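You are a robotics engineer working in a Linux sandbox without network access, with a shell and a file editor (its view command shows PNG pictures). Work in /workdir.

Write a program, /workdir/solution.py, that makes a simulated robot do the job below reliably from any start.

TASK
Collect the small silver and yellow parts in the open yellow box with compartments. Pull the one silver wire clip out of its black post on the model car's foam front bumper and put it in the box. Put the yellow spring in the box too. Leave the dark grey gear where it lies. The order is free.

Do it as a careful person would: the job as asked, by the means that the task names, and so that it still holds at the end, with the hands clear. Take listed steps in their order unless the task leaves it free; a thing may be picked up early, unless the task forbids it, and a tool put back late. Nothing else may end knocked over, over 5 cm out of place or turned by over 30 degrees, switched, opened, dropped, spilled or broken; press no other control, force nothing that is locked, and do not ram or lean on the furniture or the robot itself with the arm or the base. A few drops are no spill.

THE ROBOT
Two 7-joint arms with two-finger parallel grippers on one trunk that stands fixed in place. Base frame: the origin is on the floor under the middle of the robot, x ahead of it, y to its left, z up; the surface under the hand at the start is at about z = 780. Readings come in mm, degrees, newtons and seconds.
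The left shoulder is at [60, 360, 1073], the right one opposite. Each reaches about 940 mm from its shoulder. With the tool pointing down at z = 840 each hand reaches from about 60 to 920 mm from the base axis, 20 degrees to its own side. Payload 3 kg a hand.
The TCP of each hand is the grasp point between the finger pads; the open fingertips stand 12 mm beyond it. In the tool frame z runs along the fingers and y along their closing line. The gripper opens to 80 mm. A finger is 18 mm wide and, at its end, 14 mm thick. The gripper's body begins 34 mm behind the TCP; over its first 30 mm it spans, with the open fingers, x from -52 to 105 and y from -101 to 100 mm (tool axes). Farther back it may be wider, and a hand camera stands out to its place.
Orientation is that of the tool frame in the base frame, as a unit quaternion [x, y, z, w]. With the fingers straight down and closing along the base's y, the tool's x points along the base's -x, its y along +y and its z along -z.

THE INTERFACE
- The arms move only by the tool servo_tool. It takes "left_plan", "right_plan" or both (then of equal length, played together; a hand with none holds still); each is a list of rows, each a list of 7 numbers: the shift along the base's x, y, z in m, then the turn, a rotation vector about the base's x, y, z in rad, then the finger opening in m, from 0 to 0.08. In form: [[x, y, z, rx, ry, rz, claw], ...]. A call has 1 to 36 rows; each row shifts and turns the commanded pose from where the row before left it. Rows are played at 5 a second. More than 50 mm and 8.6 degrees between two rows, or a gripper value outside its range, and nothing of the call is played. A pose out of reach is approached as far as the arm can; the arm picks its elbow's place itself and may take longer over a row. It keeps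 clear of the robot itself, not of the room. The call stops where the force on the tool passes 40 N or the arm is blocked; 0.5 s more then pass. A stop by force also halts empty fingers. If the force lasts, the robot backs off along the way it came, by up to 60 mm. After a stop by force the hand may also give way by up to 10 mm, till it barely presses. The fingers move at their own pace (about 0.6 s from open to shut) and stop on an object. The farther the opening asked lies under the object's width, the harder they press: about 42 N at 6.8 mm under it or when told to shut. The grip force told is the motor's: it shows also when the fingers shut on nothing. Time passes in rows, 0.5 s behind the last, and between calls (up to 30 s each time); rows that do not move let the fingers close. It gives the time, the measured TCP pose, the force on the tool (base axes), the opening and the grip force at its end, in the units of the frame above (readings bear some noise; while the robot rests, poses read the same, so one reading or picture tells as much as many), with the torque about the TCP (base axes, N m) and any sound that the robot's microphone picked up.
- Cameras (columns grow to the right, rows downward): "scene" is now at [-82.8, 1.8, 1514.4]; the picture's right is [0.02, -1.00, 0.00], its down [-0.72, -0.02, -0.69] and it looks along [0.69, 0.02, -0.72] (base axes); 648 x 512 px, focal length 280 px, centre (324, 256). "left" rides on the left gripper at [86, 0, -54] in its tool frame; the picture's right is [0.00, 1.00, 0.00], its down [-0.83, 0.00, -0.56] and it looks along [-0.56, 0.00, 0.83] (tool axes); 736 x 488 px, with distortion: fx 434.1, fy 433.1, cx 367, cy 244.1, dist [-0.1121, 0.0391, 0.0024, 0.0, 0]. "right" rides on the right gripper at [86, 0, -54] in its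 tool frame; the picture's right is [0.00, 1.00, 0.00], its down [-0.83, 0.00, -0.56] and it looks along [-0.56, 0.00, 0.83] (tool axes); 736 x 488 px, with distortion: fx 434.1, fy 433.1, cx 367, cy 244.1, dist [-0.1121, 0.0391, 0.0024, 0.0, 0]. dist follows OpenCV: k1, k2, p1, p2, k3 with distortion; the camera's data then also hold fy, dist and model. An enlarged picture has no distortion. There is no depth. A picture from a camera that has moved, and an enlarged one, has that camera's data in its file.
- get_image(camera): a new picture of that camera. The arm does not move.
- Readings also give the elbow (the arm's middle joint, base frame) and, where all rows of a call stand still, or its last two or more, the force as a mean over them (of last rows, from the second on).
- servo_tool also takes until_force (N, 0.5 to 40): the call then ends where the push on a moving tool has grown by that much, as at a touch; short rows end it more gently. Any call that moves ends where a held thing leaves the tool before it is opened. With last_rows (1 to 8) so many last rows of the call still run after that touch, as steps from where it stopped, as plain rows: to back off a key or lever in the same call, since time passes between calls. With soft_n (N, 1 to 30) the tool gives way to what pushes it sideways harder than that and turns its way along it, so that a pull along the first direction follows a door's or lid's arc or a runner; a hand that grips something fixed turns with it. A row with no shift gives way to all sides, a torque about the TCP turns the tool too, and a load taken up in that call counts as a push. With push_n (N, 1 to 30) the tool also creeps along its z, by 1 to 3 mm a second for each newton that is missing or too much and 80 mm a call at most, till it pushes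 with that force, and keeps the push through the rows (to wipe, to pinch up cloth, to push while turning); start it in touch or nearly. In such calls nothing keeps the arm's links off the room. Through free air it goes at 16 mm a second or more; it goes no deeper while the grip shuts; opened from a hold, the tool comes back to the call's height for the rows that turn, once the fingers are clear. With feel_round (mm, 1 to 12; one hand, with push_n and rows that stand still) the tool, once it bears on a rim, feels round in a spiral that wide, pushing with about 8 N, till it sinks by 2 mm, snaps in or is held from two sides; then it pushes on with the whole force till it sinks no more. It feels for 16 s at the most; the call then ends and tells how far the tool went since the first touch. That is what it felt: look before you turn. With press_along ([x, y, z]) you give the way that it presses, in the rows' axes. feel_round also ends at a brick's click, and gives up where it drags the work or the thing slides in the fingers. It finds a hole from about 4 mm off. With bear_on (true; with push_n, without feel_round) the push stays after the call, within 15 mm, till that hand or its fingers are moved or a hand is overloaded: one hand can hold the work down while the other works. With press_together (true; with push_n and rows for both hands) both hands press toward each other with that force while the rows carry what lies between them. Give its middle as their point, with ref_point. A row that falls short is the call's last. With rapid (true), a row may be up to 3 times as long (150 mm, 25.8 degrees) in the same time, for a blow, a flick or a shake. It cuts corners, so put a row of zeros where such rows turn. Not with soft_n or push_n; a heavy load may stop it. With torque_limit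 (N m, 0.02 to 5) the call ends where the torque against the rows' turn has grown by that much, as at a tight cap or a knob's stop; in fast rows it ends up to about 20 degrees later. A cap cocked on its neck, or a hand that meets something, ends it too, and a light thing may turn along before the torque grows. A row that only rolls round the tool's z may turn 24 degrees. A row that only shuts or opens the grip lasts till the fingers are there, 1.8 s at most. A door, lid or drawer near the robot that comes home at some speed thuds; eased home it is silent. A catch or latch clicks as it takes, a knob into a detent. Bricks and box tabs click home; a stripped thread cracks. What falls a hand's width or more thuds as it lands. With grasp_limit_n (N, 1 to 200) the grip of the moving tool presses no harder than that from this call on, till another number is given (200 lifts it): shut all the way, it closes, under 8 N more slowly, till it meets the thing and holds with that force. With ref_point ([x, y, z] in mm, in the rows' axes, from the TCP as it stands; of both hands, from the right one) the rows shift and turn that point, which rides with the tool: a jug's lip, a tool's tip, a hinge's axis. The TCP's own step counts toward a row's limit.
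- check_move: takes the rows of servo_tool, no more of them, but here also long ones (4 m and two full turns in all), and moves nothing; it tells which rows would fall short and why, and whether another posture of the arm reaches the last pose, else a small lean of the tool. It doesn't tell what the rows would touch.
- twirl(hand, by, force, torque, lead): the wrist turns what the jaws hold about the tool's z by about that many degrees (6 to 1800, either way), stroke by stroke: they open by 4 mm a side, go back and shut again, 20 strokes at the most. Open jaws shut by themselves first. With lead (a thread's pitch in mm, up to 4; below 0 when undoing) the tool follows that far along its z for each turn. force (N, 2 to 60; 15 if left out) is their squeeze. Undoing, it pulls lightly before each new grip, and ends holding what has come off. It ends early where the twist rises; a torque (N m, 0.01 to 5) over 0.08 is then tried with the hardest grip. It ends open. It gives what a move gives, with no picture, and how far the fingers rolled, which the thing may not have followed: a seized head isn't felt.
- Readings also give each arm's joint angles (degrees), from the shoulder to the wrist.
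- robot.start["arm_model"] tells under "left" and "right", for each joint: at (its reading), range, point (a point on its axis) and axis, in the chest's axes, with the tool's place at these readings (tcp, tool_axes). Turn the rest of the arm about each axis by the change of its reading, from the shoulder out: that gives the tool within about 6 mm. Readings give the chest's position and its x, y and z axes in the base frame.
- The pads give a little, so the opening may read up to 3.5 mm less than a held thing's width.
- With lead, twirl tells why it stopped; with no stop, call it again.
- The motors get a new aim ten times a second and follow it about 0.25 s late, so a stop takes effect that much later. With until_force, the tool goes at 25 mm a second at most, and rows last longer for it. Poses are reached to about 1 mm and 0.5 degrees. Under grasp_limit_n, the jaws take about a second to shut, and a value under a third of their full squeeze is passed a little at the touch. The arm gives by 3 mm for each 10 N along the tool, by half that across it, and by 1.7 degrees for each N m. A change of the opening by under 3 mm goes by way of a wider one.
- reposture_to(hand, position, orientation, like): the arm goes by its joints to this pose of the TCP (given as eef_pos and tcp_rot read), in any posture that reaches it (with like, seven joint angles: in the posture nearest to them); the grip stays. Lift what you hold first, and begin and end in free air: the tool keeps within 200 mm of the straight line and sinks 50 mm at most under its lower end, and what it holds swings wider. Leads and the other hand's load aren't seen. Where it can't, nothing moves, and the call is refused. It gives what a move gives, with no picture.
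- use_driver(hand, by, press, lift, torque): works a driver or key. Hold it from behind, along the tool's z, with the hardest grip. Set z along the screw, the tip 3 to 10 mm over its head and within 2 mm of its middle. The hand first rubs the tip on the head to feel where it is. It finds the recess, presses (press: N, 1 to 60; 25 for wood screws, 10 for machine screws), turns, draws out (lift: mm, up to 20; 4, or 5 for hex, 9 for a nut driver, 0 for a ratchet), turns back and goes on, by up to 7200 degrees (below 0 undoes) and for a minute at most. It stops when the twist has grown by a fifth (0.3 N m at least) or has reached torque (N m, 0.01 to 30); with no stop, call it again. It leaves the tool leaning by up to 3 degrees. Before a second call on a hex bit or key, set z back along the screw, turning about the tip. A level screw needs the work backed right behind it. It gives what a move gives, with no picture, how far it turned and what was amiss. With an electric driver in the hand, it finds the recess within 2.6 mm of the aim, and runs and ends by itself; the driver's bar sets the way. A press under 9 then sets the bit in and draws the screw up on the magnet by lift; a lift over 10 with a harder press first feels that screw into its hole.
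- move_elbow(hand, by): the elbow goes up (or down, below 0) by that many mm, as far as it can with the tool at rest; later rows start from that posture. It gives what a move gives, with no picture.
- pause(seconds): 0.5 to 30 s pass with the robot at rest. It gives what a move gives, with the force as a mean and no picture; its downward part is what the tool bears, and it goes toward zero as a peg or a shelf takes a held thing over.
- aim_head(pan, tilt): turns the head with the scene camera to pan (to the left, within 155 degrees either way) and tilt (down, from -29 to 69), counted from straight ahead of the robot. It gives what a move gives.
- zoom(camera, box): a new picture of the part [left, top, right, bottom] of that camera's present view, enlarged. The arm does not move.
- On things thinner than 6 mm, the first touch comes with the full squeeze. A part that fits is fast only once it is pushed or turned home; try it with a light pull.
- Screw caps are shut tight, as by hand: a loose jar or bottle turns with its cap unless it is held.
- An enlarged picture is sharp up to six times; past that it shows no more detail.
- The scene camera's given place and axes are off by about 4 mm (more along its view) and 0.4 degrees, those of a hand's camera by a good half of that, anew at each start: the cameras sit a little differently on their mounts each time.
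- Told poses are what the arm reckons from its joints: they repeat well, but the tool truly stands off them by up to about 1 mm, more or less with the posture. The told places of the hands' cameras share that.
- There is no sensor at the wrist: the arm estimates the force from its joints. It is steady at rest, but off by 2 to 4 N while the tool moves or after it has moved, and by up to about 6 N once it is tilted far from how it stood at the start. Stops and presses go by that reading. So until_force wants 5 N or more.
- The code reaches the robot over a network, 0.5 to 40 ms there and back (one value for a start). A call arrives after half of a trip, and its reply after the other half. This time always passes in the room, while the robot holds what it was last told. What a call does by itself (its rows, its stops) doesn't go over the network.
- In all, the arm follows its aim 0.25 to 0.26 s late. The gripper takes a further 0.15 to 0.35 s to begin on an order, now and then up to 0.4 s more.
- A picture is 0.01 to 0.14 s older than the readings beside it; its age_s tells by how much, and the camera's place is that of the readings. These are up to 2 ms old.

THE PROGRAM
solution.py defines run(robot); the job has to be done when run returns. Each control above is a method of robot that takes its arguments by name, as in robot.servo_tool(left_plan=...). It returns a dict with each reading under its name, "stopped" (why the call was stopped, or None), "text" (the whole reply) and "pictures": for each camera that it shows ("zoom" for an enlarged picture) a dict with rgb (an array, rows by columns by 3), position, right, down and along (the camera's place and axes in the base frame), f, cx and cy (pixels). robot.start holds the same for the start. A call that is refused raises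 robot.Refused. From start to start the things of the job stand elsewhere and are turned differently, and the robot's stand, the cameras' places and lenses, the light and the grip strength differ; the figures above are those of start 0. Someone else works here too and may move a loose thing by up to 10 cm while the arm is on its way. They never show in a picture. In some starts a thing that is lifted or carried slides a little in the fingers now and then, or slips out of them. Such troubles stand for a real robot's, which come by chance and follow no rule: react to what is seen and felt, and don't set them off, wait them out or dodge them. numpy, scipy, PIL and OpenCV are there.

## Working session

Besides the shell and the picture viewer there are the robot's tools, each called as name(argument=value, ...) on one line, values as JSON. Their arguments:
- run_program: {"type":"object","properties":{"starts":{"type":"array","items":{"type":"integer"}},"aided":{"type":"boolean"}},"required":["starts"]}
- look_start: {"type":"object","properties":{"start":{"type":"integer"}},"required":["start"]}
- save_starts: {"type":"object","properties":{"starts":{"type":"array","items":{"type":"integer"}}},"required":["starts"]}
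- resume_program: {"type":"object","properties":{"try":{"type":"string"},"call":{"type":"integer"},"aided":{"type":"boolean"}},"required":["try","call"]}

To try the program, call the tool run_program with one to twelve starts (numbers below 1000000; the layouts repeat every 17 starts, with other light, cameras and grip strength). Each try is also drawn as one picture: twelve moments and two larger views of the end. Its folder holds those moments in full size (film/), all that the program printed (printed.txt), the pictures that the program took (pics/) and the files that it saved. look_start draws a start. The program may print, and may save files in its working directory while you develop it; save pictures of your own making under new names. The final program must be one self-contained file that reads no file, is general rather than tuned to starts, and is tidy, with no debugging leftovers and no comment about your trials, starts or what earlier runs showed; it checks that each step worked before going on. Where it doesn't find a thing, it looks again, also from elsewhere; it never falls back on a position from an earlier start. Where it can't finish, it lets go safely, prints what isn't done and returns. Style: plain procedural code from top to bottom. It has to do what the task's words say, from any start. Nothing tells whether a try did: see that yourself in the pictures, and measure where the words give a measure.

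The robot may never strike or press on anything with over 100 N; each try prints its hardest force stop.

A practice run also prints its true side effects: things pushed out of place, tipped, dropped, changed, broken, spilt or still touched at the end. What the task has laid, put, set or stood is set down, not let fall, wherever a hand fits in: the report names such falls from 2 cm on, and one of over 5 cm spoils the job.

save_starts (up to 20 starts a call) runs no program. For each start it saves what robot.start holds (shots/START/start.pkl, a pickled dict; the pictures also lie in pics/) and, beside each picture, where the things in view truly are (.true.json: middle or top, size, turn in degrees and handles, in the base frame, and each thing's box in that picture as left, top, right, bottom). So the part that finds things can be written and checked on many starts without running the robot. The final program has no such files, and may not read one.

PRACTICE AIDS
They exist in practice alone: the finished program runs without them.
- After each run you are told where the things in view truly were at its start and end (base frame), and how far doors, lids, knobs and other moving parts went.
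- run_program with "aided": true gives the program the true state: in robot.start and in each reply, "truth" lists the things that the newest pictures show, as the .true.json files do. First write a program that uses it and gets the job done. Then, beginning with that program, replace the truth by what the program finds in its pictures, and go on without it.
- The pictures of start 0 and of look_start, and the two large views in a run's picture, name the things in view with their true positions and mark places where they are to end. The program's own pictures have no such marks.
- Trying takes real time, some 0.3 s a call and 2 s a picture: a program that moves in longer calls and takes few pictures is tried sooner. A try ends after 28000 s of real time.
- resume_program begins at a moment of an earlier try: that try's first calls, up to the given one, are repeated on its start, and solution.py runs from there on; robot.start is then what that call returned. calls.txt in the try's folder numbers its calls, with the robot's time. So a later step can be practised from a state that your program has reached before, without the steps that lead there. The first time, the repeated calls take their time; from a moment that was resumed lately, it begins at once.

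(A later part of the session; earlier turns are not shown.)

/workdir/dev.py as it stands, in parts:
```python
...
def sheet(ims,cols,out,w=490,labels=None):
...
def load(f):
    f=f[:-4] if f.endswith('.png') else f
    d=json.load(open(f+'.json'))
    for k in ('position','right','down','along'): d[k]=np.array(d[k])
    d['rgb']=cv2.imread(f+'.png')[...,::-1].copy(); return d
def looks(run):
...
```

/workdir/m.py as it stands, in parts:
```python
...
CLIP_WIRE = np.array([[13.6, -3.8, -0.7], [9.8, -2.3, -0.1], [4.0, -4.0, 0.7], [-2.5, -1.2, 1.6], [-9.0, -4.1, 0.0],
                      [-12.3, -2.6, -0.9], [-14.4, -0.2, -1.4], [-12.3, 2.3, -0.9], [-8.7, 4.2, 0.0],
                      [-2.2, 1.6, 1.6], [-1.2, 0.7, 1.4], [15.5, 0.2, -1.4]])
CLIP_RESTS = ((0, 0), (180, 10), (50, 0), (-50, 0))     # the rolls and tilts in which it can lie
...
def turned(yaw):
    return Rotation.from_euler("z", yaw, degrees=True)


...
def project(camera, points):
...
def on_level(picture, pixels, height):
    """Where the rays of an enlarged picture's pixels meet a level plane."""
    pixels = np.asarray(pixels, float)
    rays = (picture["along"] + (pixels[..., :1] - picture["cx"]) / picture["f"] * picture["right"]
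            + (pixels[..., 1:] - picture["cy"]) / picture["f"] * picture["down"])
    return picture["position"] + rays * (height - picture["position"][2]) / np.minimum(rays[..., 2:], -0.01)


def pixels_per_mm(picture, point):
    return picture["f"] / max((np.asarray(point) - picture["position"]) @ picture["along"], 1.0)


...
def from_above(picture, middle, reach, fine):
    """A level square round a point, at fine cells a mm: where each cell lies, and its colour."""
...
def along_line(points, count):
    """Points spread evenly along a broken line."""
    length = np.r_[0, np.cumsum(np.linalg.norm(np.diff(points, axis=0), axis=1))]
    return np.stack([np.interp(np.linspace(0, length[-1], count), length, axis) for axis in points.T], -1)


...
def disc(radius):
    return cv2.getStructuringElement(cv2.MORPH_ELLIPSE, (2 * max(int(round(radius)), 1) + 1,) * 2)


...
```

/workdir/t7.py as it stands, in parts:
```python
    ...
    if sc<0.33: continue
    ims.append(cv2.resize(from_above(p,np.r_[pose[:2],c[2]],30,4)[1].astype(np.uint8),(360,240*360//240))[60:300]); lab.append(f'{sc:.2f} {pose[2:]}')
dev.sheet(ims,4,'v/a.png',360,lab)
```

View /workdir/v/a.png

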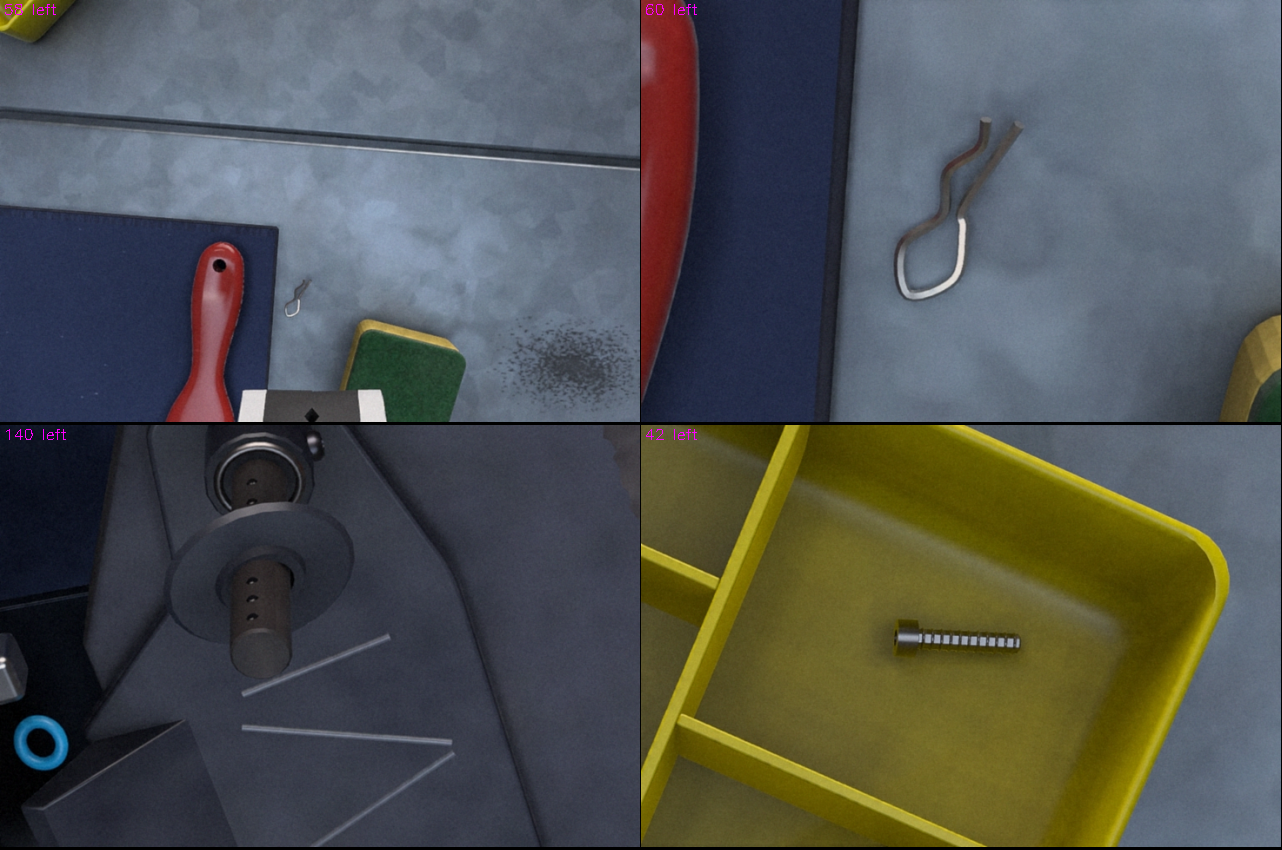

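```bash
cd /workdir && cat > mkset.py <<'EOF'
import dev,glob,m,pickle,sys
from m import *
S=[]
for r in sorted(glob.glob('runs/0*')):
    if int(r[5:8])<8: continue
    try: L=dev.looks(r)
    except Exception as e: print(r,e); continue
    for k,p in L.items():
        if p['name']=='scene' or p['along'][2]>-0.55 or 'body clip' not in p.get('T',{}): continue
        c=np.array(p['T']['body clip'][0]); 
        mid=on_level(p,[368,244],783); sc=pixels_per_mm(p,mid)
        lying=c[2]<795 or 881<c[2]<891 and abs(p['T']['body clip'][2]-90)>5 and (p['tool'] is None or np.linalg.norm(p['tool'][0]-c)>35)
        px=project(p,c); inview=lying and 20<px[0]<716 and 20<px[1]<468
        if c[2]>891 and c[2]<925 and 0<px[0]<736 and 0<px[1]<488: continue
        S.append(dict(run=r,k=k,p=p,c=c,pos=bool(inview),mid=mid,sc=sc,tilt=p['T']['body clip'][2]))
print(len(S)); 
import collections
print(collections.Counter((s['pos'],s['sc']>5) for s in S))
pickle.dump(S,open('/tmp/set.pkl','wb'))
EOF
python3 mkset.py; nproc
```

```text
514
Counter({(False, np.False_): 241, (True, np.False_): 199, (True, np.True_): 51, (False, np.True_): 23})
2
```

```bash
cd /workdir && cat > t14.py <<'EOF'
import pickle,sys,m,time
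from m import *
def short_wires(image, fine):
    light = np.log(image + 15)
    lines = []
    for angle in np.radians(np.arange(0, 180, 22.5)):
        across = 1.5 * fine * np.array([np.cos(angle), -np.sin(angle)])
        sides = [cv2.warpAffine(light, np.c_[np.eye(2), side * across], light.shape[1::-1]) for side in (-1, 1)]
        stands_out = np.maximum(light - np.maximum(*sides), np.minimum(*sides) - light)
        lines.append(np.tanh(GAIN * np.maximum(stands_out.max(2)-FLOOR, 0)))
    strong = (np.max(lines, 0) > 0.4).astype(np.uint8)
    straight = cv2.HoughLinesP(strong, 1, np.pi / 360, int(29 * fine), minLineLength=36 * fine, maxLineGap=3)
    kept = np.ones_like(strong)
    for ends in [] if straight is None or not HOUGH else straight.reshape(-1, 2, 2).tolist():
        cv2.line(kept, *map(tuple, ends), 0, 5)
    return np.array([cv2.dilate(line * kept, disc(1)) for line in lines])
def match_clip(picture, middle, reach, allowed):
    fine, border = 2.5, 50
    places, image = from_above(picture, middle, reach + border / fine, fine)
    lines = short_wires(image, fine)
    places = places[border:-border, border:-border]
    clutter = CL*cv2.blur(lines.mean(0), (90, 90))[border:-border, border:-border] + ~allowed(places)
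    lean = (middle - picture["position"])[:2] / (picture["position"][2] - middle[2])
    size = len(places)
    scores, yaws = np.full((size, size), -1.0), np.zeros((size, size))
    for roll, tilt in RESTS:
        for yaw in range(0, 360, 6):
            wire = Rotation.from_euler("xyz", [roll, tilt, yaw], degrees=True).apply(along_line(CLIP_WIRE, 48))
            wire = wire[:, :2] + (wire[:, 2:] - wire[:, 2].min() + 0.6) * lean
            ways = np.round(np.arctan2(*np.gradient(wire, axis=0).T[::-1]) / (np.pi / 8)).astype(int) % 8
            cells = np.clip(np.round(wire * fine).astype(int) + border, 0, 2 * border)
            hits = [lines[way, i:i + size, j:j + size] for way, (i, j) in zip(ways, cells)]
            score = np.prod([sum(hits[first:first + PL]) / PL +0.02 for first in range(0, 48, PL)], 0) ** (PL/48) - clutter
            yaws[score > scores] = yaw
            scores = np.maximum(scores, score)
    peaks = scores == ndimage.maximum_filter(scores, 2 * border)
    return sorted(zip(scores[peaks], places[peaks], yaws[peaks]), key=lambda peak: -peak[0])
GAIN,FLOOR,HOUGH,CL,PL,RESTS=10,0.02,True,1,8,CLIP_RESTS
def close(S,show=True):
    P,N=[],[]
    for s in S:
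        if s['sc']<5: continue
        mid=s['mid'].copy(); z=882 if 'bump' in s else 783
        if s['pos']: mid=np.r_[s['c'][:2], 882 if s['c'][2]>850 else 780 if s['c'][2]<783 or (s['c'][2]<785 and s['tilt']>100) else 783]
        r=match_clip(s['p'],mid,8,lambda q:np.ones(q.shape[:2],bool))[0]
        (P if s['pos'] else N).append((round(float(r[0]),2),s['run'][5:],s['k']))
    return sorted(P),sorted(N)[::-1]
if __name__=='__main__':
    S=pickle.load(open('/tmp/set.pkl','rb'))
    for GAIN,FLOOR,HOUGH,CL,PL in ((10,.02,True,1,8),(10,.02,False,1,8),(10,.02,False,1,6),(20,.02,False,1,8),(10,.02,False,1,4),(10,.02,False,1.5,6)):
        P,N=close(S); print(GAIN,FLOOR,HOUGH,CL,PL,'\n P',P[:5],np.median([p[0] for p in P]),'\n N',N[:5])
EOF
python3 t14.py
```

```text
10 0.02 True 1 8 
 P [(0.62, '019_start0', 113), (0.62, '019_start0', 156), (0.65, '019_start0', 67), (0.65, '019_start0', 88), (0.65, '019_start0', 105)] 0.84 
 N [(0.6, '020_start19', 42), (0.59, '020_start25', 58), (0.59, '020_start19', 200), (0.58, '020_start19', 75), (0.57, '020_start19', 185)]
10 0.02 False 1 8 
 P [(0.66, '019_start0', 67), (0.66, '019_start0', 105), (0.66, '019_start0', 113), (0.66, '019_start0', 131), (0.66, '019_start0', 148)] 0.84 
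 N [(0.59, '020_start19', 200), (0.59, '020_start19', 105), (0.58, '020_start25', 58), (0.58, '020_start19', 230), (0.58, '020_start19', 75)]
10 0.02 False 1 6 
 P [(0.65, '019_start0', 131), (0.65, '019_start0', 148), (0.66, '019_start0', 67), (0.66, '019_start0', 105), (0.66, '019_start0', 113)] 0.84 
 N [(0.57, '020_start19', 75), (0.56, '020_start19', 200), (0.55, '020_start19', 230), (0.55, '020_start19', 105), (0.55, '020_start19', 42)]
20 0.02 False 1 8 
 P [(0.67, '019_start0', 113), (0.67, '019_start0', 156), (0.68, '019_start0', 88), (0.68, '019_start0', 105), (0.68, '019_start0', 148)] 0.83 
 N [(0.62, '020_start19', 200), (0.61, '020_start19', 230), (0.61, '020_start19', 105), (0.6, '020_start19', 215), (0.6, '020_start19', 185)]
10 0.02 False 1 4 
 P [(0.63, '019_start0', 148), (0.64, '019_start0', 67), (0.64, '019_start0', 105), (0.64, '019_start0', 131), (0.64, '019_start0', 174)] 0.84 
 N [(0.56, '020_start19', 200), (0.52, '020_start19', 230), (0.52, '020_start19', 215), (0.52, '020_start19', 185), (0.52, '020_start19', 105)]
10 0.02 False 1.5 6 
 P [(0.55, '019_start0', 113), (0.55, '019_start0', 131), (0.55, '019_start0', 156), (0.56, '019_start0', 67), (0.56, '019_start0', 105)] 0.76 
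 N [(0.5, '020_start19', 75), (0.49, '020_start25', 58), (0.48, '020_start19', 230), (0.48, '020_start19', 200), (0.48, '020_start19', 105)]
```

```bash
cd /workdir && cat > t15.py <<'EOF'
import pickle,dev,t14
from t14 import *
t14.HOUGH=False
S=pickle.load(open('/tmp/set.pkl','rb'))
ims=[]
for r,k in (('019_start0',67),('020_start19',60),('019_start2',83),('020_start19',200),('020_start25',58),('020_start19',75),('020_start19',42)):
    c=[s for s in S if s['run'][5:]==r and s['k']==k]
    if not c: continue
    s=c[0]; mid=np.r_[s['c'][:2],781] if s['pos'] else s['mid']
    pl,im=from_above(s['p'],mid,26,6); im=im.astype(np.uint8)
    med=cv2.medianBlur(im,31)
    d=np.abs(np.log(im+15.)-np.log(med+15.)).max(2)
    ln=t14.short_wires(from_above(s['p'],mid,26,2.5)[1],2.5).max(0)
    ims.append(np.vstack([im,np.dstack([np.clip(d*700,0,255).astype(np.uint8)]*3),np.dstack([cv2.resize((ln*255).astype(np.uint8),im.shape[:2])]*3)]))
    print(r,k,s['sc'])
a=np.hstack(ims); cv2.imwrite('v/a.png',cv2.resize(a,None,fx=.7,fy=.7,interpolation=cv2.INTER_AREA)[...,::-1])
EOF
python3 t15.py
```

```text
019_start0 67 8.755728465758448
020_start19 60 8.557417088054553
020_start19 200 5.661543027655394
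020_start25 58 7.045205954880268
020_start19 75 5.65074649662745
020_start19 42 7.474657961349259
```

View /workdir/v/a.png

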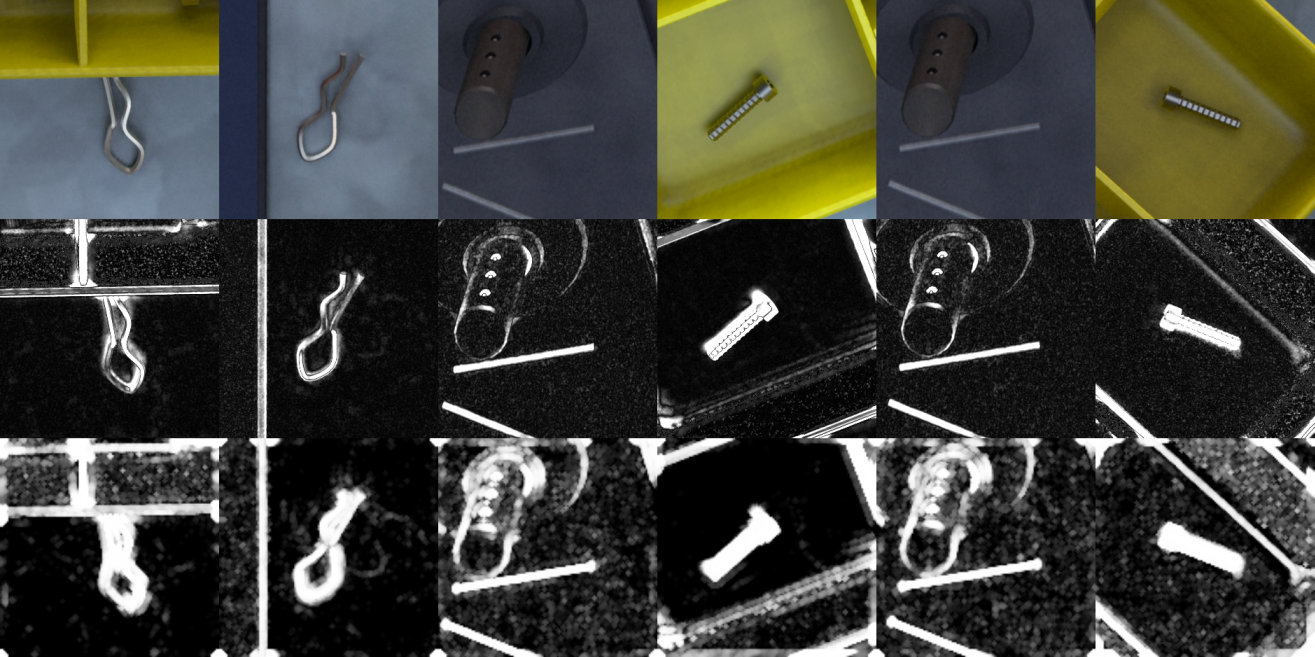

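```bash
cd /workdir && cat > t16.py <<'EOF'
import pickle,t14
from t14 import *
S=pickle.load(open('/tmp/set.pkl','rb'))
t14.HOUGH=False
for rests in (((0,0),),((180,10),),((0,0),(180,10)),((0,0),(180,10),(180,-10)),((0,0),(180,10),(25,0),(-25,0)),((0,0),(180,10),(35,0),(-35,0))):
  for PL in (6,4):
    t14.RESTS=rests; t14.PL=PL
    P,N=close(S); print(rests,PL,'\n P',[p[0] for p in P[:12]],P[0],np.median([p[0] for p in P]),'\n N',N[:4])
print(sorted(set((s['tilt']) for s in S if s['pos'])))
EOF
python3 t16.py
```

```text
((0, 0),) 6 
 P [0.61, 0.63, 0.64, 0.64, 0.65, 0.65, 0.66, 0.66, 0.66, 0.66, 0.67, 0.76] (0.61, '020_start19', 60) 0.82 
 N [(0.45, '020_start19', 67), (0.34, '019_start0', 69), (0.32, '020_start19', 42), (0.31, '020_start25', 58)]
((0, 0),) 4 
 P [0.61, 0.62, 0.62, 0.62, 0.63, 0.63, 0.63, 0.64, 0.64, 0.65, 0.67, 0.76] (0.61, '019_start0', 71) 0.82 
 N [(0.42, '020_start19', 67), (0.33, '020_start25', 58), (0.33, '020_start25', 52), (0.31, '019_start0', 69)]
((180, 10),) 6 
 P [0.58, 0.59, 0.59, 0.59, 0.59, 0.6, 0.6, 0.6, 0.62, 0.73, 0.74, 0.75] (0.58, '019_start0', 67) 0.8 
 N [(0.47, '020_start19', 67), (0.38, '020_start19', 42), (0.37, '020_start25', 58), (0.36, '020_start25', 52)]
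((180, 10),) 4 
 P [0.56, 0.57, 0.58, 0.58, 0.58, 0.58, 0.59, 0.6, 0.62, 0.73, 0.74, 0.75] (0.56, '019_start0', 131) 0.8 
 N [(0.46, '020_start19', 67), (0.37, '020_start19', 42), (0.34, '020_start25', 52), (0.31, '020_start25', 58)]
((0, 0), (180, 10)) 6 
 P [0.63, 0.64, 0.64, 0.65, 0.65, 0.66, 0.66, 0.66, 0.67, 0.77, 0.78, 0.8] (0.63, '019_start0', 71) 0.84 
 N [(0.47, '020_start19', 67), (0.38, '020_start19', 42), (0.37, '020_start25', 58), (0.36, '020_start25', 52)]
((0, 0), (180, 10)) 4 
 P [0.62, 0.62, 0.62, 0.62, 0.63, 0.63, 0.64, 0.64, 0.65, 0.76, 0.78, 0.8] (0.62, '019_start0', 71) 0.84 
 N [(0.46, '020_start19', 67), (0.37, '020_start19', 42), (0.34, '020_start25', 52), (0.33, '020_start25', 58)]
((0, 0), (180, 10), (180, -10)) 6 
 P [0.64, 0.64, 0.65, 0.65, 0.66, 0.66, 0.67, 0.67, 0.68, 0.79, 0.8, 0.81] (0.64, '019_start0', 113) 0.85 
 N [(0.47, '020_start19', 67), (0.38, '020_start25', 52), (0.38, '020_start19', 42), (0.37, '020_start25', 58)]
((0, 0), (180, 10), (180, -10)) 4 
 P [0.62, 0.63, 0.63, 0.64, 0.64, 0.64, 0.66, 0.66, 0.67, 0.78, 0.8, 0.81] (0.62, '019_start0', 113) 0.85 
 N [(0.46, '020_start19', 67), (0.37, '020_start19', 42), (0.35, '020_start25', 52), (0.33, '020_start25', 58)]
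((0, 0), (180, 10), (25, 0), (-25, 0)) 6 
 P [0.63, 0.65, 0.65, 0.66, 0.66, 0.66, 0.66, 0.66, 0.67, 0.77, 0.78, 0.8] (0.63, '019_start0', 71) 0.84 
 N [(0.48, '020_start25', 58), (0.47, '020_start19', 67), (0.44, '020_start25', 52), (0.38, '020_start19', 105)]
((0, 0), (180, 10), (25, 0), (-25, 0)) 4 
 P [0.62, 0.62, 0.62, 0.64, 0.64, 0.64, 0.64, 0.64, 0.65, 0.76, 0.78, 0.8] (0.62, '019_start0', 71) 0.84 
 N [(0.46, '020_start19', 67), (0.37, '020_start19', 42), (0.36, '020_start19', 105), (0.35, '020_start25', 52)]
((0, 0), (180, 10), (35, 0), (-35, 0)) 6 
 P [0.63, 0.64, 0.64, 0.65, 0.66, 0.66, 0.66, 0.67, 0.67, 0.77, 0.79, 0.8] (0.63, '019_start0', 71) 0.84 
 N [(0.53, '020_start25', 58), (0.5, '020_start19', 105), (0.48, '020_start19', 230), (0.48, '020_start19', 42)]
((0, 0), (180, 10), (35, 0), (-35, 0)) 4 
 P [0.62, 0.62, 0.63, 0.64, 0.64, 0.64, 0.64, 0.65, 0.65, 0.76, 0.79, 0.8] (0.62, '019_start0', 71) 0.84 
 N [(0.48, '020_start19', 105), (0.46, '020_start19', 67), (0.45, '020_start19', 230), (0.44, '019_start0', 69)]
[80, 81, 110, 112]
```

```bash
cd /workdir && cat > t16.py <<'EOF'
import pickle,t14,dev
from t14 import *
S=pickle.load(open('/tmp/set.pkl','rb'))
t14.HOUGH=False; t14.PL=4
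S2=[s for s in S if s['pos'] and s['tilt']>100]
for rests in (((180,10),),((180,0),),((180,-12),),((180,-20),),((0,0),)):
    t14.RESTS=rests
    P,N=close(S2); print(rests,[p[0] for p in P])
t14.RESTS=((0,0),(180,-12))
P,N=close(S); print([p[0] for p in P],N[:6])
dev.sheet([s['p']['rgb'] for s in S if (s['run'][5:],s['k']) in (('020_start19',67),('019_start0',69),('019_start0',71))],3,'v/a.png',450)
EOF
python3 t16.py
```

```text
((180, 10),) [0.76, 0.78, 0.8, 0.82, 0.83, 0.84, 0.85, 0.86, 0.86, 0.87, 0.87, 0.87, 0.88, 0.88, 0.88, 0.89]
((180, 0),) [0.77, 0.79, 0.83, 0.84, 0.84, 0.85, 0.86, 0.87, 0.87, 0.87, 0.87, 0.87, 0.88, 0.88, 0.88, 0.89]
((180, -12),) [0.79, 0.81, 0.83, 0.84, 0.84, 0.86, 0.86, 0.86, 0.87, 0.87, 0.87, 0.87, 0.88, 0.88, 0.88, 0.89]
((180, -20),) [0.79, 0.82, 0.83, 0.84, 0.84, 0.86, 0.86, 0.87, 0.87, 0.87, 0.87, 0.87, 0.88, 0.88, 0.88, 0.89]
((0, 0),) [0.63, 0.67, 0.76, 0.77, 0.78, 0.79, 0.79, 0.79, 0.79, 0.8, 0.81, 0.81, 0.82, 0.83, 0.84, 0.84]
[0.62, 0.63, 0.64, 0.65, 0.66, 0.67, 0.67, 0.68, 0.69, 0.79, 0.8, 0.81, 0.81, 0.81, 0.82, 0.82, 0.82, 0.82, 0.83, 0.83, 0.83, 0.84, 0.84, 0.84, 0.84, 0.84, 0.85, 0.85, 0.85, 0.85, 0.85, 0.86, 0.86, 0.86, 0.86, 0.86, 0.86, 0.86, 0.86, 0.86, 0.86, 0.86, 0.87, 0.87, 0.87, 0.87, 0.87, 0.88, 0.88, 0.88, 0.89] [(0.44, '020_start19', 67), (0.37, '020_start19', 42), (0.35, '020_start25', 52), (0.33, '020_start25', 58), (0.31, '019_start0', 69), (0.28, '019_start3', 79)]
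```

View /workdir/v/a.png

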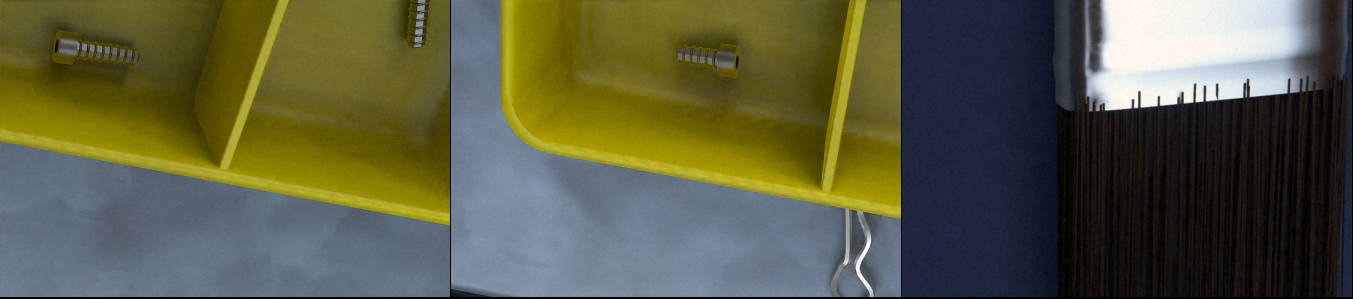

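```bash
cd /workdir && cat > t17.py <<'EOF'
import pickle,t14,dev,sys
from t14 import *
S=pickle.load(open('/tmp/set.pkl','rb'))
t14.PL=4; t14.RESTS=((0,0),(180,-12)); t14.HOUGH=sys.argv[1]=='1'
seen=set(); P=[];N=[]
for s in S:
    if s['sc']>5 or not s['pos']: continue
    key=(s['run'],tuple(s['c']//8),tuple(s['p']['position']//20))
    if key in seen or np.abs(s['c']-s['mid'])[:2].max()>100: continue
    seen.add(key)
    z=882 if s['c'][2]>850 else 783
    mid=on_level(s['p'],[368,244],z)
    r=match_clip(s['p'],mid,100,lambda q:np.ones(q.shape[:2],bool))
    d=[np.linalg.norm(a[1][:2]-s['c'][:2]) for a in r]
    k=[i for i,x in enumerate(d) if x<7]
    P.append((round(float(r[k[0]][0]),2) if k else 0,k[0] if k else -1,s['run'][5:],s['k'],round(float(s['sc']),1)))
    N.append((round(float(max(a[0] for a,x in zip(r,d) if x>15)),2),s['run'][5:],s['k']))
print(len(P),sorted(P)[:22]); print(np.median([p[0] for p in P])); print(sorted(N)[::-1][:10], np.median([p[0] for p in N]))
EOF
(python3 t17.py 0 > /tmp/a0 &  python3 t17.py 1 > /tmp/a1; wait); cat /tmp/a0 /tmp/a1
```

```text
118 [(0, -1, '008_start3', 64, 2.2), (0, -1, '018_start1', 154, 1.6), (0, -1, '020_start23', 92, 3.2), (0.4, 9, '015_start13', 69, 2.2), (0.5, 6, '009_start8', 64, 2.2), (0.5, 9, '020_start23', 132, 1.5), (0.51, 8, '009_start4', 39, 1.5), (0.52, 4, '020_start27', 75, 2.2), (0.53, 2, '020_start23', 86, 2.3), (0.55, 5, '020_start22', 76, 2.3), (0.55, 6, '009_start4', 58, 2.1), (0.56, 0, '008_start0', 64, 2.2), (0.56, 0, '018_start0', 75, 2.2), (0.56, 1, '019_start0', 111, 3.3), (0.57, 2, '019_start0', 65, 2.4), (0.57, 4, '009_start9', 64, 2.1), (0.58, 8, '009_start4', 66, 1.5), (0.61, 0, '020_start19', 58, 1.8), (0.61, 1, '020_start26', 75, 2.3), (0.64, 0, '009_start10', 64, 2.2), (0.67, 0, '020_start17',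 75, 2.3), (0.68, 0, '008_start0', 68, 1.5)]
0.77
[(0.8, '020_start25', 110), (0.79, '020_start22', 45), (0.79, '009_start5', 45), (0.78, '009_start5', 72), (0.77, '015_start13', 44), (0.77, '009_start7', 45), (0.76, '020_start25', 141), (0.76, '009_start8', 45), (0.75, '020_start24', 44), (0.75, '009_start8', 72)] 0.635
118 [(0, -1, '008_start3', 64, 2.2), (0, -1, '009_start8', 64, 2.2), (0, -1, '018_start1', 154, 1.6), (0, -1, '020_start23', 92, 3.2), (0, -1, '020_start23', 132, 1.5), (0.39, 7, '020_start27', 75, 2.2), (0.41, 2, '015_start13', 69, 2.2), (0.44, 1, '020_start23', 86, 2.3), (0.44, 4, '008_start0', 64, 2.2), (0.46, 1, '018_start0', 75, 2.2), (0.48, 2, '020_start22', 76, 2.3), (0.52, 1, '019_start0', 111, 3.3), (0.55, 1, '009_start4', 39, 1.5), (0.57, 0, '019_start0', 65, 2.4), (0.57, 2, '009_start4', 58, 2.1), (0.57, 2, '009_start9', 64, 2.1), (0.59, 0, '019_start0', 54, 1.5), (0.61, 0, '009_start10', 64, 2.2), (0.61, 1, '020_start26', 75, 2.3), (0.62, 0, '009_start4', 66, 1.5), (0.66, 0, '009_start1', 39, 1.6), (0.66, 0, '020_start19', 58, 1.8)]
0.78
[(0.78, '020_start23', 45), (0.71, '020_start28', 38), (0.68, '020_start21', 102), (0.68, '009_start7', 45), (0.68, '009_start4', 39), (0.68, '009_start10', 72), (0.67, '020_start20', 104), (0.66, '020_start20', 76), (0.65, '020_start27', 75), (0.64, '019_start3', 141)] 0.52
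```

```bash
cd /workdir && cat > t15.py <<'EOF'
import pickle,dev,t14
from t14 import *
t14.HOUGH=False; t14.PL=4; t14.RESTS=((0,0),(180,-12))
S=pickle.load(open('/tmp/set.pkl','rb'))
ims=[]
for r,k in (('008_start3',64),('018_start1',154),('020_start23',92),('015_start13',69),('009_start8',64),('020_start23',132),('020_start27',75),('020_start25',110)):
    s=[s for s in S if s['run'][5:]==r and s['k']==k][0]; mid=np.r_[s['c'][:2],783]
    if k==110:
        mid=match_clip(s['p'],s['mid'],100,lambda q:np.linalg.norm(q[...,:2]-s['c'][:2],axis=-1)>20)[0][1]
    pl,im=from_above(s['p'],mid,40,2.5)
    ln=t14.short_wires(im,2.5).max(0)
    ims.append(np.vstack([im.astype(np.uint8),np.dstack([(ln*255).astype(np.uint8)]*3)]))
a=np.hstack(ims); cv2.imwrite('v/a.png',a[...,::-1])
EOF
python3 t15.py
```

```text
(no output)
```

View /workdir/v/a.png

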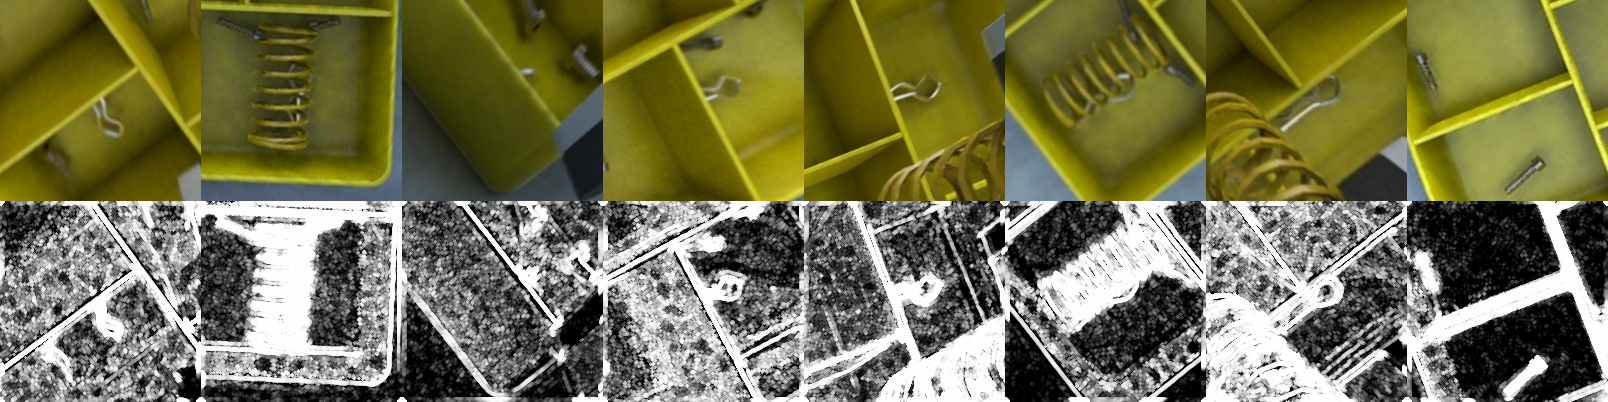

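```bash
cd /workdir && cat > t14.py <<'EOF'
import pickle,sys,m,time
from m import *
def thin_lines(image, fine):
    def moved(by):
        return cv2.warpAffine(image, np.c_[np.eye(2), by * fine], image.shape[1::-1], borderMode=cv2.BORDER_REPLICATE)
    usual = cv2.blur(image.mean(2), (15, 15)) + 15
    lines = []
    for angle in np.radians(np.arange(0, 180, 22.5)):
        along, across = np.array([[np.sin(angle), np.cos(angle)], [np.cos(angle), -np.sin(angle)]])
        left, middle, right = [sum(moved(side * across + step * along) for step in STEPS) / len(STEPS) for side in (-SIDEW, 0, SIDEW)]
        stands_out = np.maximum(middle - np.maximum(left, right), np.minimum(left, right) - middle).max(2) / usual
        lines.append(stands_out)
    lines=np.array(lines)
    lines = np.tanh(GAIN * np.maximum(lines - FLOOR - SEL*lines.max(0), 0))
    return np.array([cv2.dilate(line, disc(1)) for line in lines])
def match_clip(picture, middle, reach, allowed):
    fine, border = 2.5, 50
    places, image = from_above(picture, middle, reach + border / fine, fine)
    lines = thin_lines(image, fine)
    places = places[border:-border, border:-border]
    clutter = CL*cv2.blur(lines.mean(0), (90, 90))[border:-border, border:-border] + ~allowed(places)
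    lean = (middle - picture["position"])[:2] / (picture["position"][2] - middle[2])
    size = len(places)
    scores, yaws = np.full((size, size), -1.0), np.zeros((size, size))
    for roll, tilt in RESTS:
        for yaw in range(0, 360, 6):
            wire = Rotation.from_euler("xyz", [roll, tilt, yaw], degrees=True).apply(along_line(CLIP_WIRE, 48))
            wire = wire[:, :2] + (wire[:, 2:] - wire[:, 2].min() + 0.6) * lean
            ways = np.round(np.arctan2(*np.gradient(wire, axis=0).T[::-1]) / (np.pi / 8)).astype(int) % 8
            cells = np.clip(np.round(wire * fine).astype(int) + border, 0, 2 * border)
            hits = [lines[way, i:i + size, j:j + size] for way, (i, j) in zip(ways, cells)]
            score = np.prod([sum(hits[first:first + PL]) / PL +EPS for first in range(0, 48, PL)], 0) ** (PL/48) - clutter
            yaws[score > scores] = yaw
            scores = np.maximum(scores, score)
    peaks = scores == ndimage.maximum_filter(scores, 2 * border)
    return sorted(zip(scores[peaks], places[peaks], yaws[peaks]), key=lambda peak: -peak[0])
GAIN,FLOOR,CL,PL,RESTS,STEPS,SEL,SIDEW,EPS=10,0.02,1,4,((0,0),(180,-12)),(-1,0,1),0,1.5,0.02
def close(S,show=True):
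    P,N=[],[]
    for s in S:
        if s['sc']<5: continue
        mid=s['mid'].copy(); z=882 if 'bump' in s else 783
        if s['pos']: mid=np.r_[s['c'][:2], 882 if s['c'][2]>850 else 780 if s['c'][2]<783 or (s['c'][2]<785 and s['tilt']>100) else 783]
        r=match_clip(s['p'],mid,8,lambda q:np.ones(q.shape[:2],bool))[0]
        (P if s['pos'] else N).append((round(float(r[0]),2),s['run'][5:],s['k']))
    return sorted(P),sorted(N)[::-1]
def wide(S,every=1):
    seen=set(); P=[];N=[]
    for s in S:
        if s['sc']>5 or not s['pos'] or s['p']['along'][2]>-0.85: continue
        key=(s['run'],tuple(s['c']//8))
        if key in seen or np.abs(s['c']-s['mid'])[:2].max()>100 or (s['run'][5:],s['k']) in (('018_start1',154),('020_start23',132)): continue
        seen.add(key)
        z=882 if s['c'][2]>850 else 783
        mid=on_level(s['p'],[368,244],z)
        r=match_clip(s['p'],mid,100,lambda q:np.ones(q.shape[:2],bool))
        d=[np.linalg.norm(a[1][:2]-s['c'][:2]) for a in r]
        k=[i for i,x in enumerate(d) if x<7]
        P.append((round(float(r[k[0]][0]),2) if k else 0,k[0] if k else -1,s['run'][5:],s['k']))
        N.append((round(float(max(a[0] for a,x in zip(r,d) if x>15)),2),s['run'][5:],s['k']))
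    return sorted(P),sorted(N)[::-1]
if __name__=='__main__':
    S=pickle.load(open('/tmp/set.pkl','rb'))
    for a in sys.argv[1:]:
        exec(a)
        P,N=close(S); print(a,'\n close P',[p[0] for p in P[:12]],np.median([p[0] for p in P]),' N',[p[0] for p in N[:5]])
        P,N=wide(S); print(' wide P',len(P),P[:5],np.median([p[0] for p in P]),'ranks',np.bincount([p[1]+1 for p in P]),'\n  N',N[:4],np.median([p[0] for p in N]),flush=True)
EOF
(python3 t14.py "SEL=0" "SEL=0.4;GAIN=20" > /tmp/a0 &  python3 t14.py "SEL=0.6;GAIN=30;FLOOR=0.01" "SEL=0.4;GAIN=30;FLOOR=0.015;STEPS=(-1.5,-.5,.5,1.5)" > /tmp/a1; wait); cat /tmp/a0 /tmp/a1
```

```text
SEL=0 
 close P [0.59, 0.59, 0.6, 0.6, 0.6, 0.6, 0.62, 0.63, 0.65, 0.8, 0.83, 0.83] 0.88  N [0.5, 0.42, 0.33, 0.32, 0.23]
 wide P 39 [(0.67, 0, '009_start4', 39), (0.68, 0, '020_start19', 58), (0.69, 0, '020_start20', 45), (0.69, 0, '020_start27', 44), (0.73, 0, '009_start9', 45)] 0.87 ranks [ 0 39] 
  N [(0.74, '015_start16', 46), (0.69, '020_start25', 110), (0.69, '009_start1', 39), (0.68, '020_start18', 85)] 0.6
SEL=0.4;GAIN=20 
 close P [0.48, 0.54, 0.58, 0.59, 0.59, 0.59, 0.6, 0.6, 0.61, 0.81, 0.85, 0.85] 0.91  N [0.53, 0.41, 0.34, 0.33, 0.21]
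 wide P 39 [(0.67, 0, '020_start20', 45), (0.68, 0, '020_start19', 58), (0.69, 0, '020_start27', 44), (0.7, 0, '009_start4', 39), (0.72, 0, '009_start9', 45)] 0.9 ranks [ 0 39] 
  N [(0.73, '015_start16', 46), (0.69, '020_start18', 85), (0.69, '018_start1', 44), (0.69, '009_start1', 39)] 0.58
SEL=0.6;GAIN=30;FLOOR=0.01 
 close P [0.48, 0.53, 0.56, 0.59, 0.6, 0.6, 0.61, 0.62, 0.62, 0.81, 0.85, 0.86] 0.92  N [0.52, 0.41, 0.34, 0.33, 0.24]
 wide P 39 [(0.68, 0, '009_start4', 39), (0.68, 0, '020_start19', 58), (0.7, 0, '020_start20', 45), (0.71, 0, '009_start9', 45), (0.72, 0, '020_start27', 44)] 0.91 ranks [ 0 39] 
  N [(0.69, '009_start1', 39), (0.68, '020_start18', 85), (0.68, '015_start16', 46), (0.67, '018_start1', 44)] 0.57
SEL=0.4;GAIN=30;FLOOR=0.015;STEPS=(-1.5,-.5,.5,1.5) 
 close P [0.58, 0.6, 0.65, 0.65, 0.66, 0.66, 0.67, 0.67, 0.67, 0.81, 0.87, 0.88] 0.92  N [0.57, 0.44, 0.36, 0.34, 0.26]
 wide P 39 [(0.73, 0, '020_start20', 45), (0.74, 0, '020_start22', 45), (0.75, 0, '009_start4', 39), (0.75, 0, '020_start19', 58), (0.77, 0, '009_start9', 45)] 0.91 ranks [ 0 39] 
  N [(0.73, '020_start18', 85), (0.71, '009_start5', 45), (0.71, '009_start1', 39), (0.7, '020_start24', 44)] 0.65
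```

```bash
cd /workdir && cat > t15.py <<'EOF'
import pickle,dev,t14
from t14 import *
S=pickle.load(open('/tmp/set.pkl','rb'))
ims=[]
for r,k in (('015_start16',46),('020_start25',110),('009_start1',39),('020_start18',85),('018_start1',44),('009_start5',45),('020_start24',44),('020_start19',58)):
    s=[s for s in S if s['run'][5:]==r and s['k']==k][0]
    sc,mid,yaw=match_clip(s['p'],s['mid'],100,lambda q:np.linalg.norm(q[...,:2]-s['c'][:2],axis=-1)>25)[0]
    pl,im=from_above(s['p'],mid,25,2.5)
    ln=t14.thin_lines(im,2.5).max(0)
    a=cv2.resize(np.vstack([im.astype(np.uint8),np.dstack([(ln*255).astype(np.uint8)]*3)]),None,fx=1.6,fy=1.6)
    w=turned(yaw).apply(along_line(CLIP_WIRE,48))
    for q in w: cv2.circle(a,(int((q[1]+25)*4),int((q[0]+25)*4)),1,(255,0,0),-1)
    cv2.putText(a,f'{sc:.2f}',(3,14),0,0.5,(255,0,255),1)
    ims.append(a)
a=np.hstack(ims); cv2.imwrite('v/a.png',a[...,::-1])
EOF
python3 t15.py
```

```text
(no output)
```

View /workdir/v/a.png

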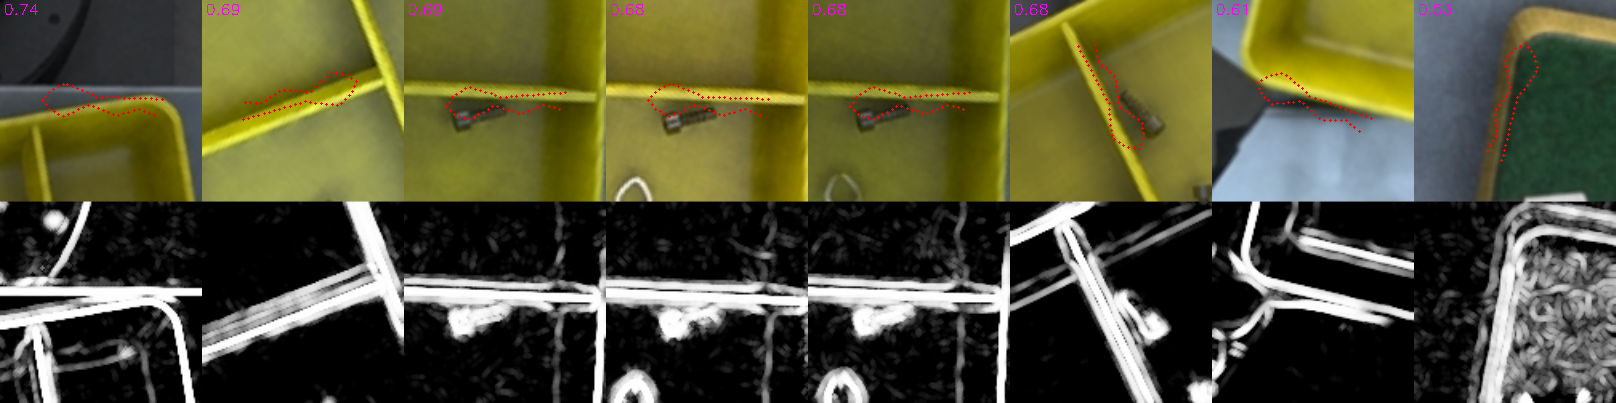

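```bash
cd /workdir && python3 - <<'EOF'
s=open('t14.py').read()
a=s.index('            wire = Rotation.from_euler("xyz"'); b=s.index('            yaws[score > scores]')
s=s[:a]+'''            wire = Rotation.from_euler("xyz", [roll, tilt, yaw], degrees=True).apply(np.vstack([along_line(CLIP_WIRE, 48),BLANK]))
            wire = wire[:, :2] + (wire[:, 2:] - wire[:48, 2].min() + 0.6) * lean
            ways = np.round(np.arctan2(*np.gradient(wire[:48], axis=0).T[::-1]) / (np.pi / 8)).astype(int) % 8
            ways = np.r_[ways,[round(yaw/22.5)%8]*len(BLANK)]
            cells = np.clip(np.round(wire * fine).astype(int) + border, 0, 2 * border)
            hits = [lines[way, i:i + size, j:j + size] for way, (i, j) in zip(ways, cells)]
            score = np.prod([sum(hits[first:first + PL]) / PL +EPS for first in range(0, 48, PL)], 0) ** (PL/48) - clutter
            score -= WB*(np.max(hits[48:],0) if MX else np.mean(hits[48:],0))
'''+s[b:]
s=s.replace("def close(S","WB,MX=0.3,1\nBLANK=[[-8.5,0,0]]+[[-18.5,y,-1] for y in (-3,-1.5,0,1.5,3)]\ndef close(S")
open('t14.py','w').write(s)
EOF
(python3 t14.py "WB=0.3" "WB=0.5;MX=0" > /tmp/a0 &  python3 t14.py "WB=0.3;BLANK=BLANK[1:]" "WB=0.3;FLOOR=0.03;GAIN=15;BLANK=[[-8.5,0,0]]+BLANK" > /tmp/a1; wait); cat /tmp/a0 /tmp/a1
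```

```text
WB=0.3 
 close P [0.51, 0.58, 0.58, 0.59, 0.59, 0.6, 0.6, 0.61, 0.62, 0.76, 0.78, 0.8] 0.86  N [0.41, 0.33, 0.32, 0.3, 0.23]
 wide P 39 [(0.55, 0, '009_start4', 39), (0.64, 0, '009_start9', 45), (0.65, 0, '020_start19', 58), (0.69, 0, '020_start20', 45), (0.69, 0, '020_start27', 44)] 0.84 ranks [ 0 39] 
  N [(0.6, '009_start10', 45), (0.59, '009_start7', 45), (0.56, '020_start24', 44), (0.56, '009_start1', 39)] 0.51
WB=0.5;MX=0 
 close P [0.56, 0.58, 0.59, 0.59, 0.6, 0.6, 0.6, 0.62, 0.63, 0.79, 0.81, 0.82] 0.87  N [0.42, 0.35, 0.33, 0.32, 0.23]
 wide P 39 [(0.59, 0, '009_start4', 39), (0.67, 0, '020_start19', 58), (0.69, 0, '009_start9', 45), (0.69, 0, '020_start20', 45), (0.69, 0, '020_start27', 44)] 0.86 ranks [ 0 39] 
  N [(0.62, '009_start1', 39), (0.6, '009_start10', 45), (0.59, '020_start18', 85), (0.59, '018_start1', 44)] 0.53
WB=0.3;BLANK=BLANK[1:] 
 close P [0.59, 0.59, 0.6, 0.6, 0.6, 0.6, 0.62, 0.63, 0.64, 0.8, 0.83, 0.83] 0.88  N [0.49, 0.33, 0.32, 0.3, 0.23]
 wide P 39 [(0.55, 0, '009_start4', 39), (0.68, 0, '020_start19', 58), (0.69, 0, '020_start20', 45), (0.69, 0, '020_start27', 44), (0.73, 0, '009_start9', 45)] 0.86 ranks [ 0 39] 
  N [(0.64, '020_start25', 110), (0.64, '020_start18', 85), (0.63, '020_start22', 45), (0.63, '009_start7', 45)] 0.57
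WB=0.3;FLOOR=0.03;GAIN=15;BLANK=[[-8.5,0,0]]+BLANK 
 close P [0.55, 0.61, 0.62, 0.62, 0.62, 0.63, 0.63, 0.65, 0.65, 0.82, 0.83, 0.84] 0.88  N [0.44, 0.33, 0.33, 0.32, 0.23]
 wide P 39 [(0.59, 0, '009_start4', 39), (0.7, 0, '020_start20', 45), (0.71, 0, '009_start9', 45), (0.72, 0, '020_start19', 58), (0.75, 0, '020_start27', 44)] 0.88 ranks [ 0 39] 
  N [(0.66, '009_start10', 45), (0.64, '009_start7', 45), (0.62, '009_start1', 39), (0.62, '008_start3', 45)] 0.58
```

```bash
cd /workdir && python3 - <<'EOF'
s=open('t14.py').read()
s=s.replace('''    return np.array([cv2.dilate(line, disc(1)) for line in lines])''','''    dev = np.abs(image - cv2.medianBlur(image.astype(np.uint8), MED)).max(2) / usual
    dev = np.tanh(G2 * np.maximum(dev - F2, 0))
    if MODE==1: lines = np.array([dev]*8)
    if MODE==2: lines = np.minimum(lines, dev)
    return np.array([cv2.dilate(line, disc(1)) for line in lines])''')
s=s.replace("def close(S","MED,G2,F2,MODE=13,10,0.03,1\ndef close(S")
open('t14.py','w').write(s)
EOF
(python3 t14.py "WB=0;MODE=1" "WB=0.3;MODE=1" "WB=0.3;MODE=1;F2=0.05;G2=15" > /tmp/a0 &  python3 t14.py "WB=0;MODE=2" "WB=0.3;MODE=2" "WB=0.3;MODE=2;MED=17;G2=15;GAIN=15"  > /tmp/a1; wait); cat /tmp/a0 /tmp/a1
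```

```text
WB=0;MODE=1 
 close P [0.62, 0.66, 0.67, 0.67, 0.67, 0.67, 0.67, 0.69, 0.69, 0.74, 0.74, 0.75] 0.81  N [0.52, 0.41, 0.33, 0.31, 0.3]
 wide P 39 [(0.52, 2, '009_start4', 39), (0.62, 0, '020_start27', 44), (0.64, 0, '020_start19', 58), (0.65, 0, '018_start0', 44), (0.65, 0, '020_start20', 45)] 0.77 ranks [ 0 38  0  1] 
  N [(0.68, '020_start25', 110), (0.68, '009_start1', 39), (0.67, '020_start18', 85), (0.66, '018_start1', 44)] 0.59
WB=0.3;MODE=1 
 close P [0.35, 0.6, 0.63, 0.63, 0.64, 0.64, 0.65, 0.67, 0.69, 0.69, 0.7, 0.7] 0.77  N [0.29, 0.29, 0.27, 0.26, 0.26]
 wide P 39 [(0.44, 1, '009_start4', 39), (0.6, 0, '020_start19', 58), (0.61, 0, '009_start1', 39), (0.62, 0, '020_start27', 44), (0.63, 0, '009_start9', 45)] 0.73 ranks [ 0 38  1] 
  N [(0.6, '020_start18', 85), (0.59, '009_start7', 45), (0.57, '018_start1', 44), (0.57, '009_start10', 45)] 0.49
WB=0.3;MODE=1;F2=0.05;G2=15 
 close P [0.35, 0.67, 0.69, 0.7, 0.7, 0.7, 0.7, 0.72, 0.72, 0.74, 0.75, 0.76] 0.81  N [0.33, 0.33, 0.32, 0.28, 0.27]
 wide P 39 [(0.51, 1, '009_start4', 39), (0.64, 0, '020_start20', 45), (0.64, 0, '020_start27', 44), (0.65, 0, '020_start19', 58), (0.67, 0, '018_start0', 44)] 0.8 ranks [ 0 38  1] 
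  N [(0.68, '020_start18', 85), (0.67, '018_start1', 44), (0.64, '009_start7', 45), (0.63, '018_start15', 44)] 0.56
WB=0;MODE=2 
 close P [0.56, 0.56, 0.56, 0.57, 0.57, 0.57, 0.59, 0.59, 0.62, 0.79, 0.8, 0.82] 0.88  N [0.48, 0.35, 0.32, 0.31, 0.2]
 wide P 39 [(0.63, 0, '020_start27', 44), (0.65, 0, '009_start4', 39), (0.65, 0, '020_start20', 45), (0.67, 0, '009_start9', 45), (0.67, 0, '020_start19', 58)] 0.86 ranks [ 0 39] 
  N [(0.74, '015_start16', 46), (0.69, '009_start1', 39), (0.68, '018_start1', 44), (0.67, '020_start25', 110)] 0.57
WB=0.3;MODE=2 
 close P [0.46, 0.55, 0.56, 0.56, 0.56, 0.57, 0.57, 0.58, 0.59, 0.74, 0.77, 0.8] 0.87  N [0.38, 0.32, 0.31, 0.28, 0.2]
 wide P 39 [(0.54, 0, '009_start4', 39), (0.6, 0, '009_start9', 45), (0.63, 0, '020_start19', 58), (0.63, 0, '020_start27', 44), (0.65, 0, '020_start20', 45)] 0.86 ranks [ 0 39] 
  N [(0.61, '009_start7', 45), (0.56, '020_start25', 110), (0.56, '009_start10', 45), (0.55, '020_start26', 44)] 0.47
WB=0.3;MODE=2;MED=17;G2=15;GAIN=15 
 close P [0.57, 0.61, 0.61, 0.62, 0.62, 0.62, 0.62, 0.63, 0.64, 0.78, 0.79, 0.83] 0.87  N [0.41, 0.33, 0.32, 0.3, 0.25]
 wide P 39 [(0.57, 0, '009_start4', 39), (0.67, 0, '009_start9', 45), (0.7, 0, '020_start19', 58), (0.71, 0, '020_start20', 45), (0.73, 0, '020_start27', 44)] 0.84 ranks [ 0 39] 
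  N [(0.66, '009_start7', 45), (0.66, '009_start10', 45), (0.64, '015_start13', 44), (0.63, '009_start1', 39)] 0.57
```

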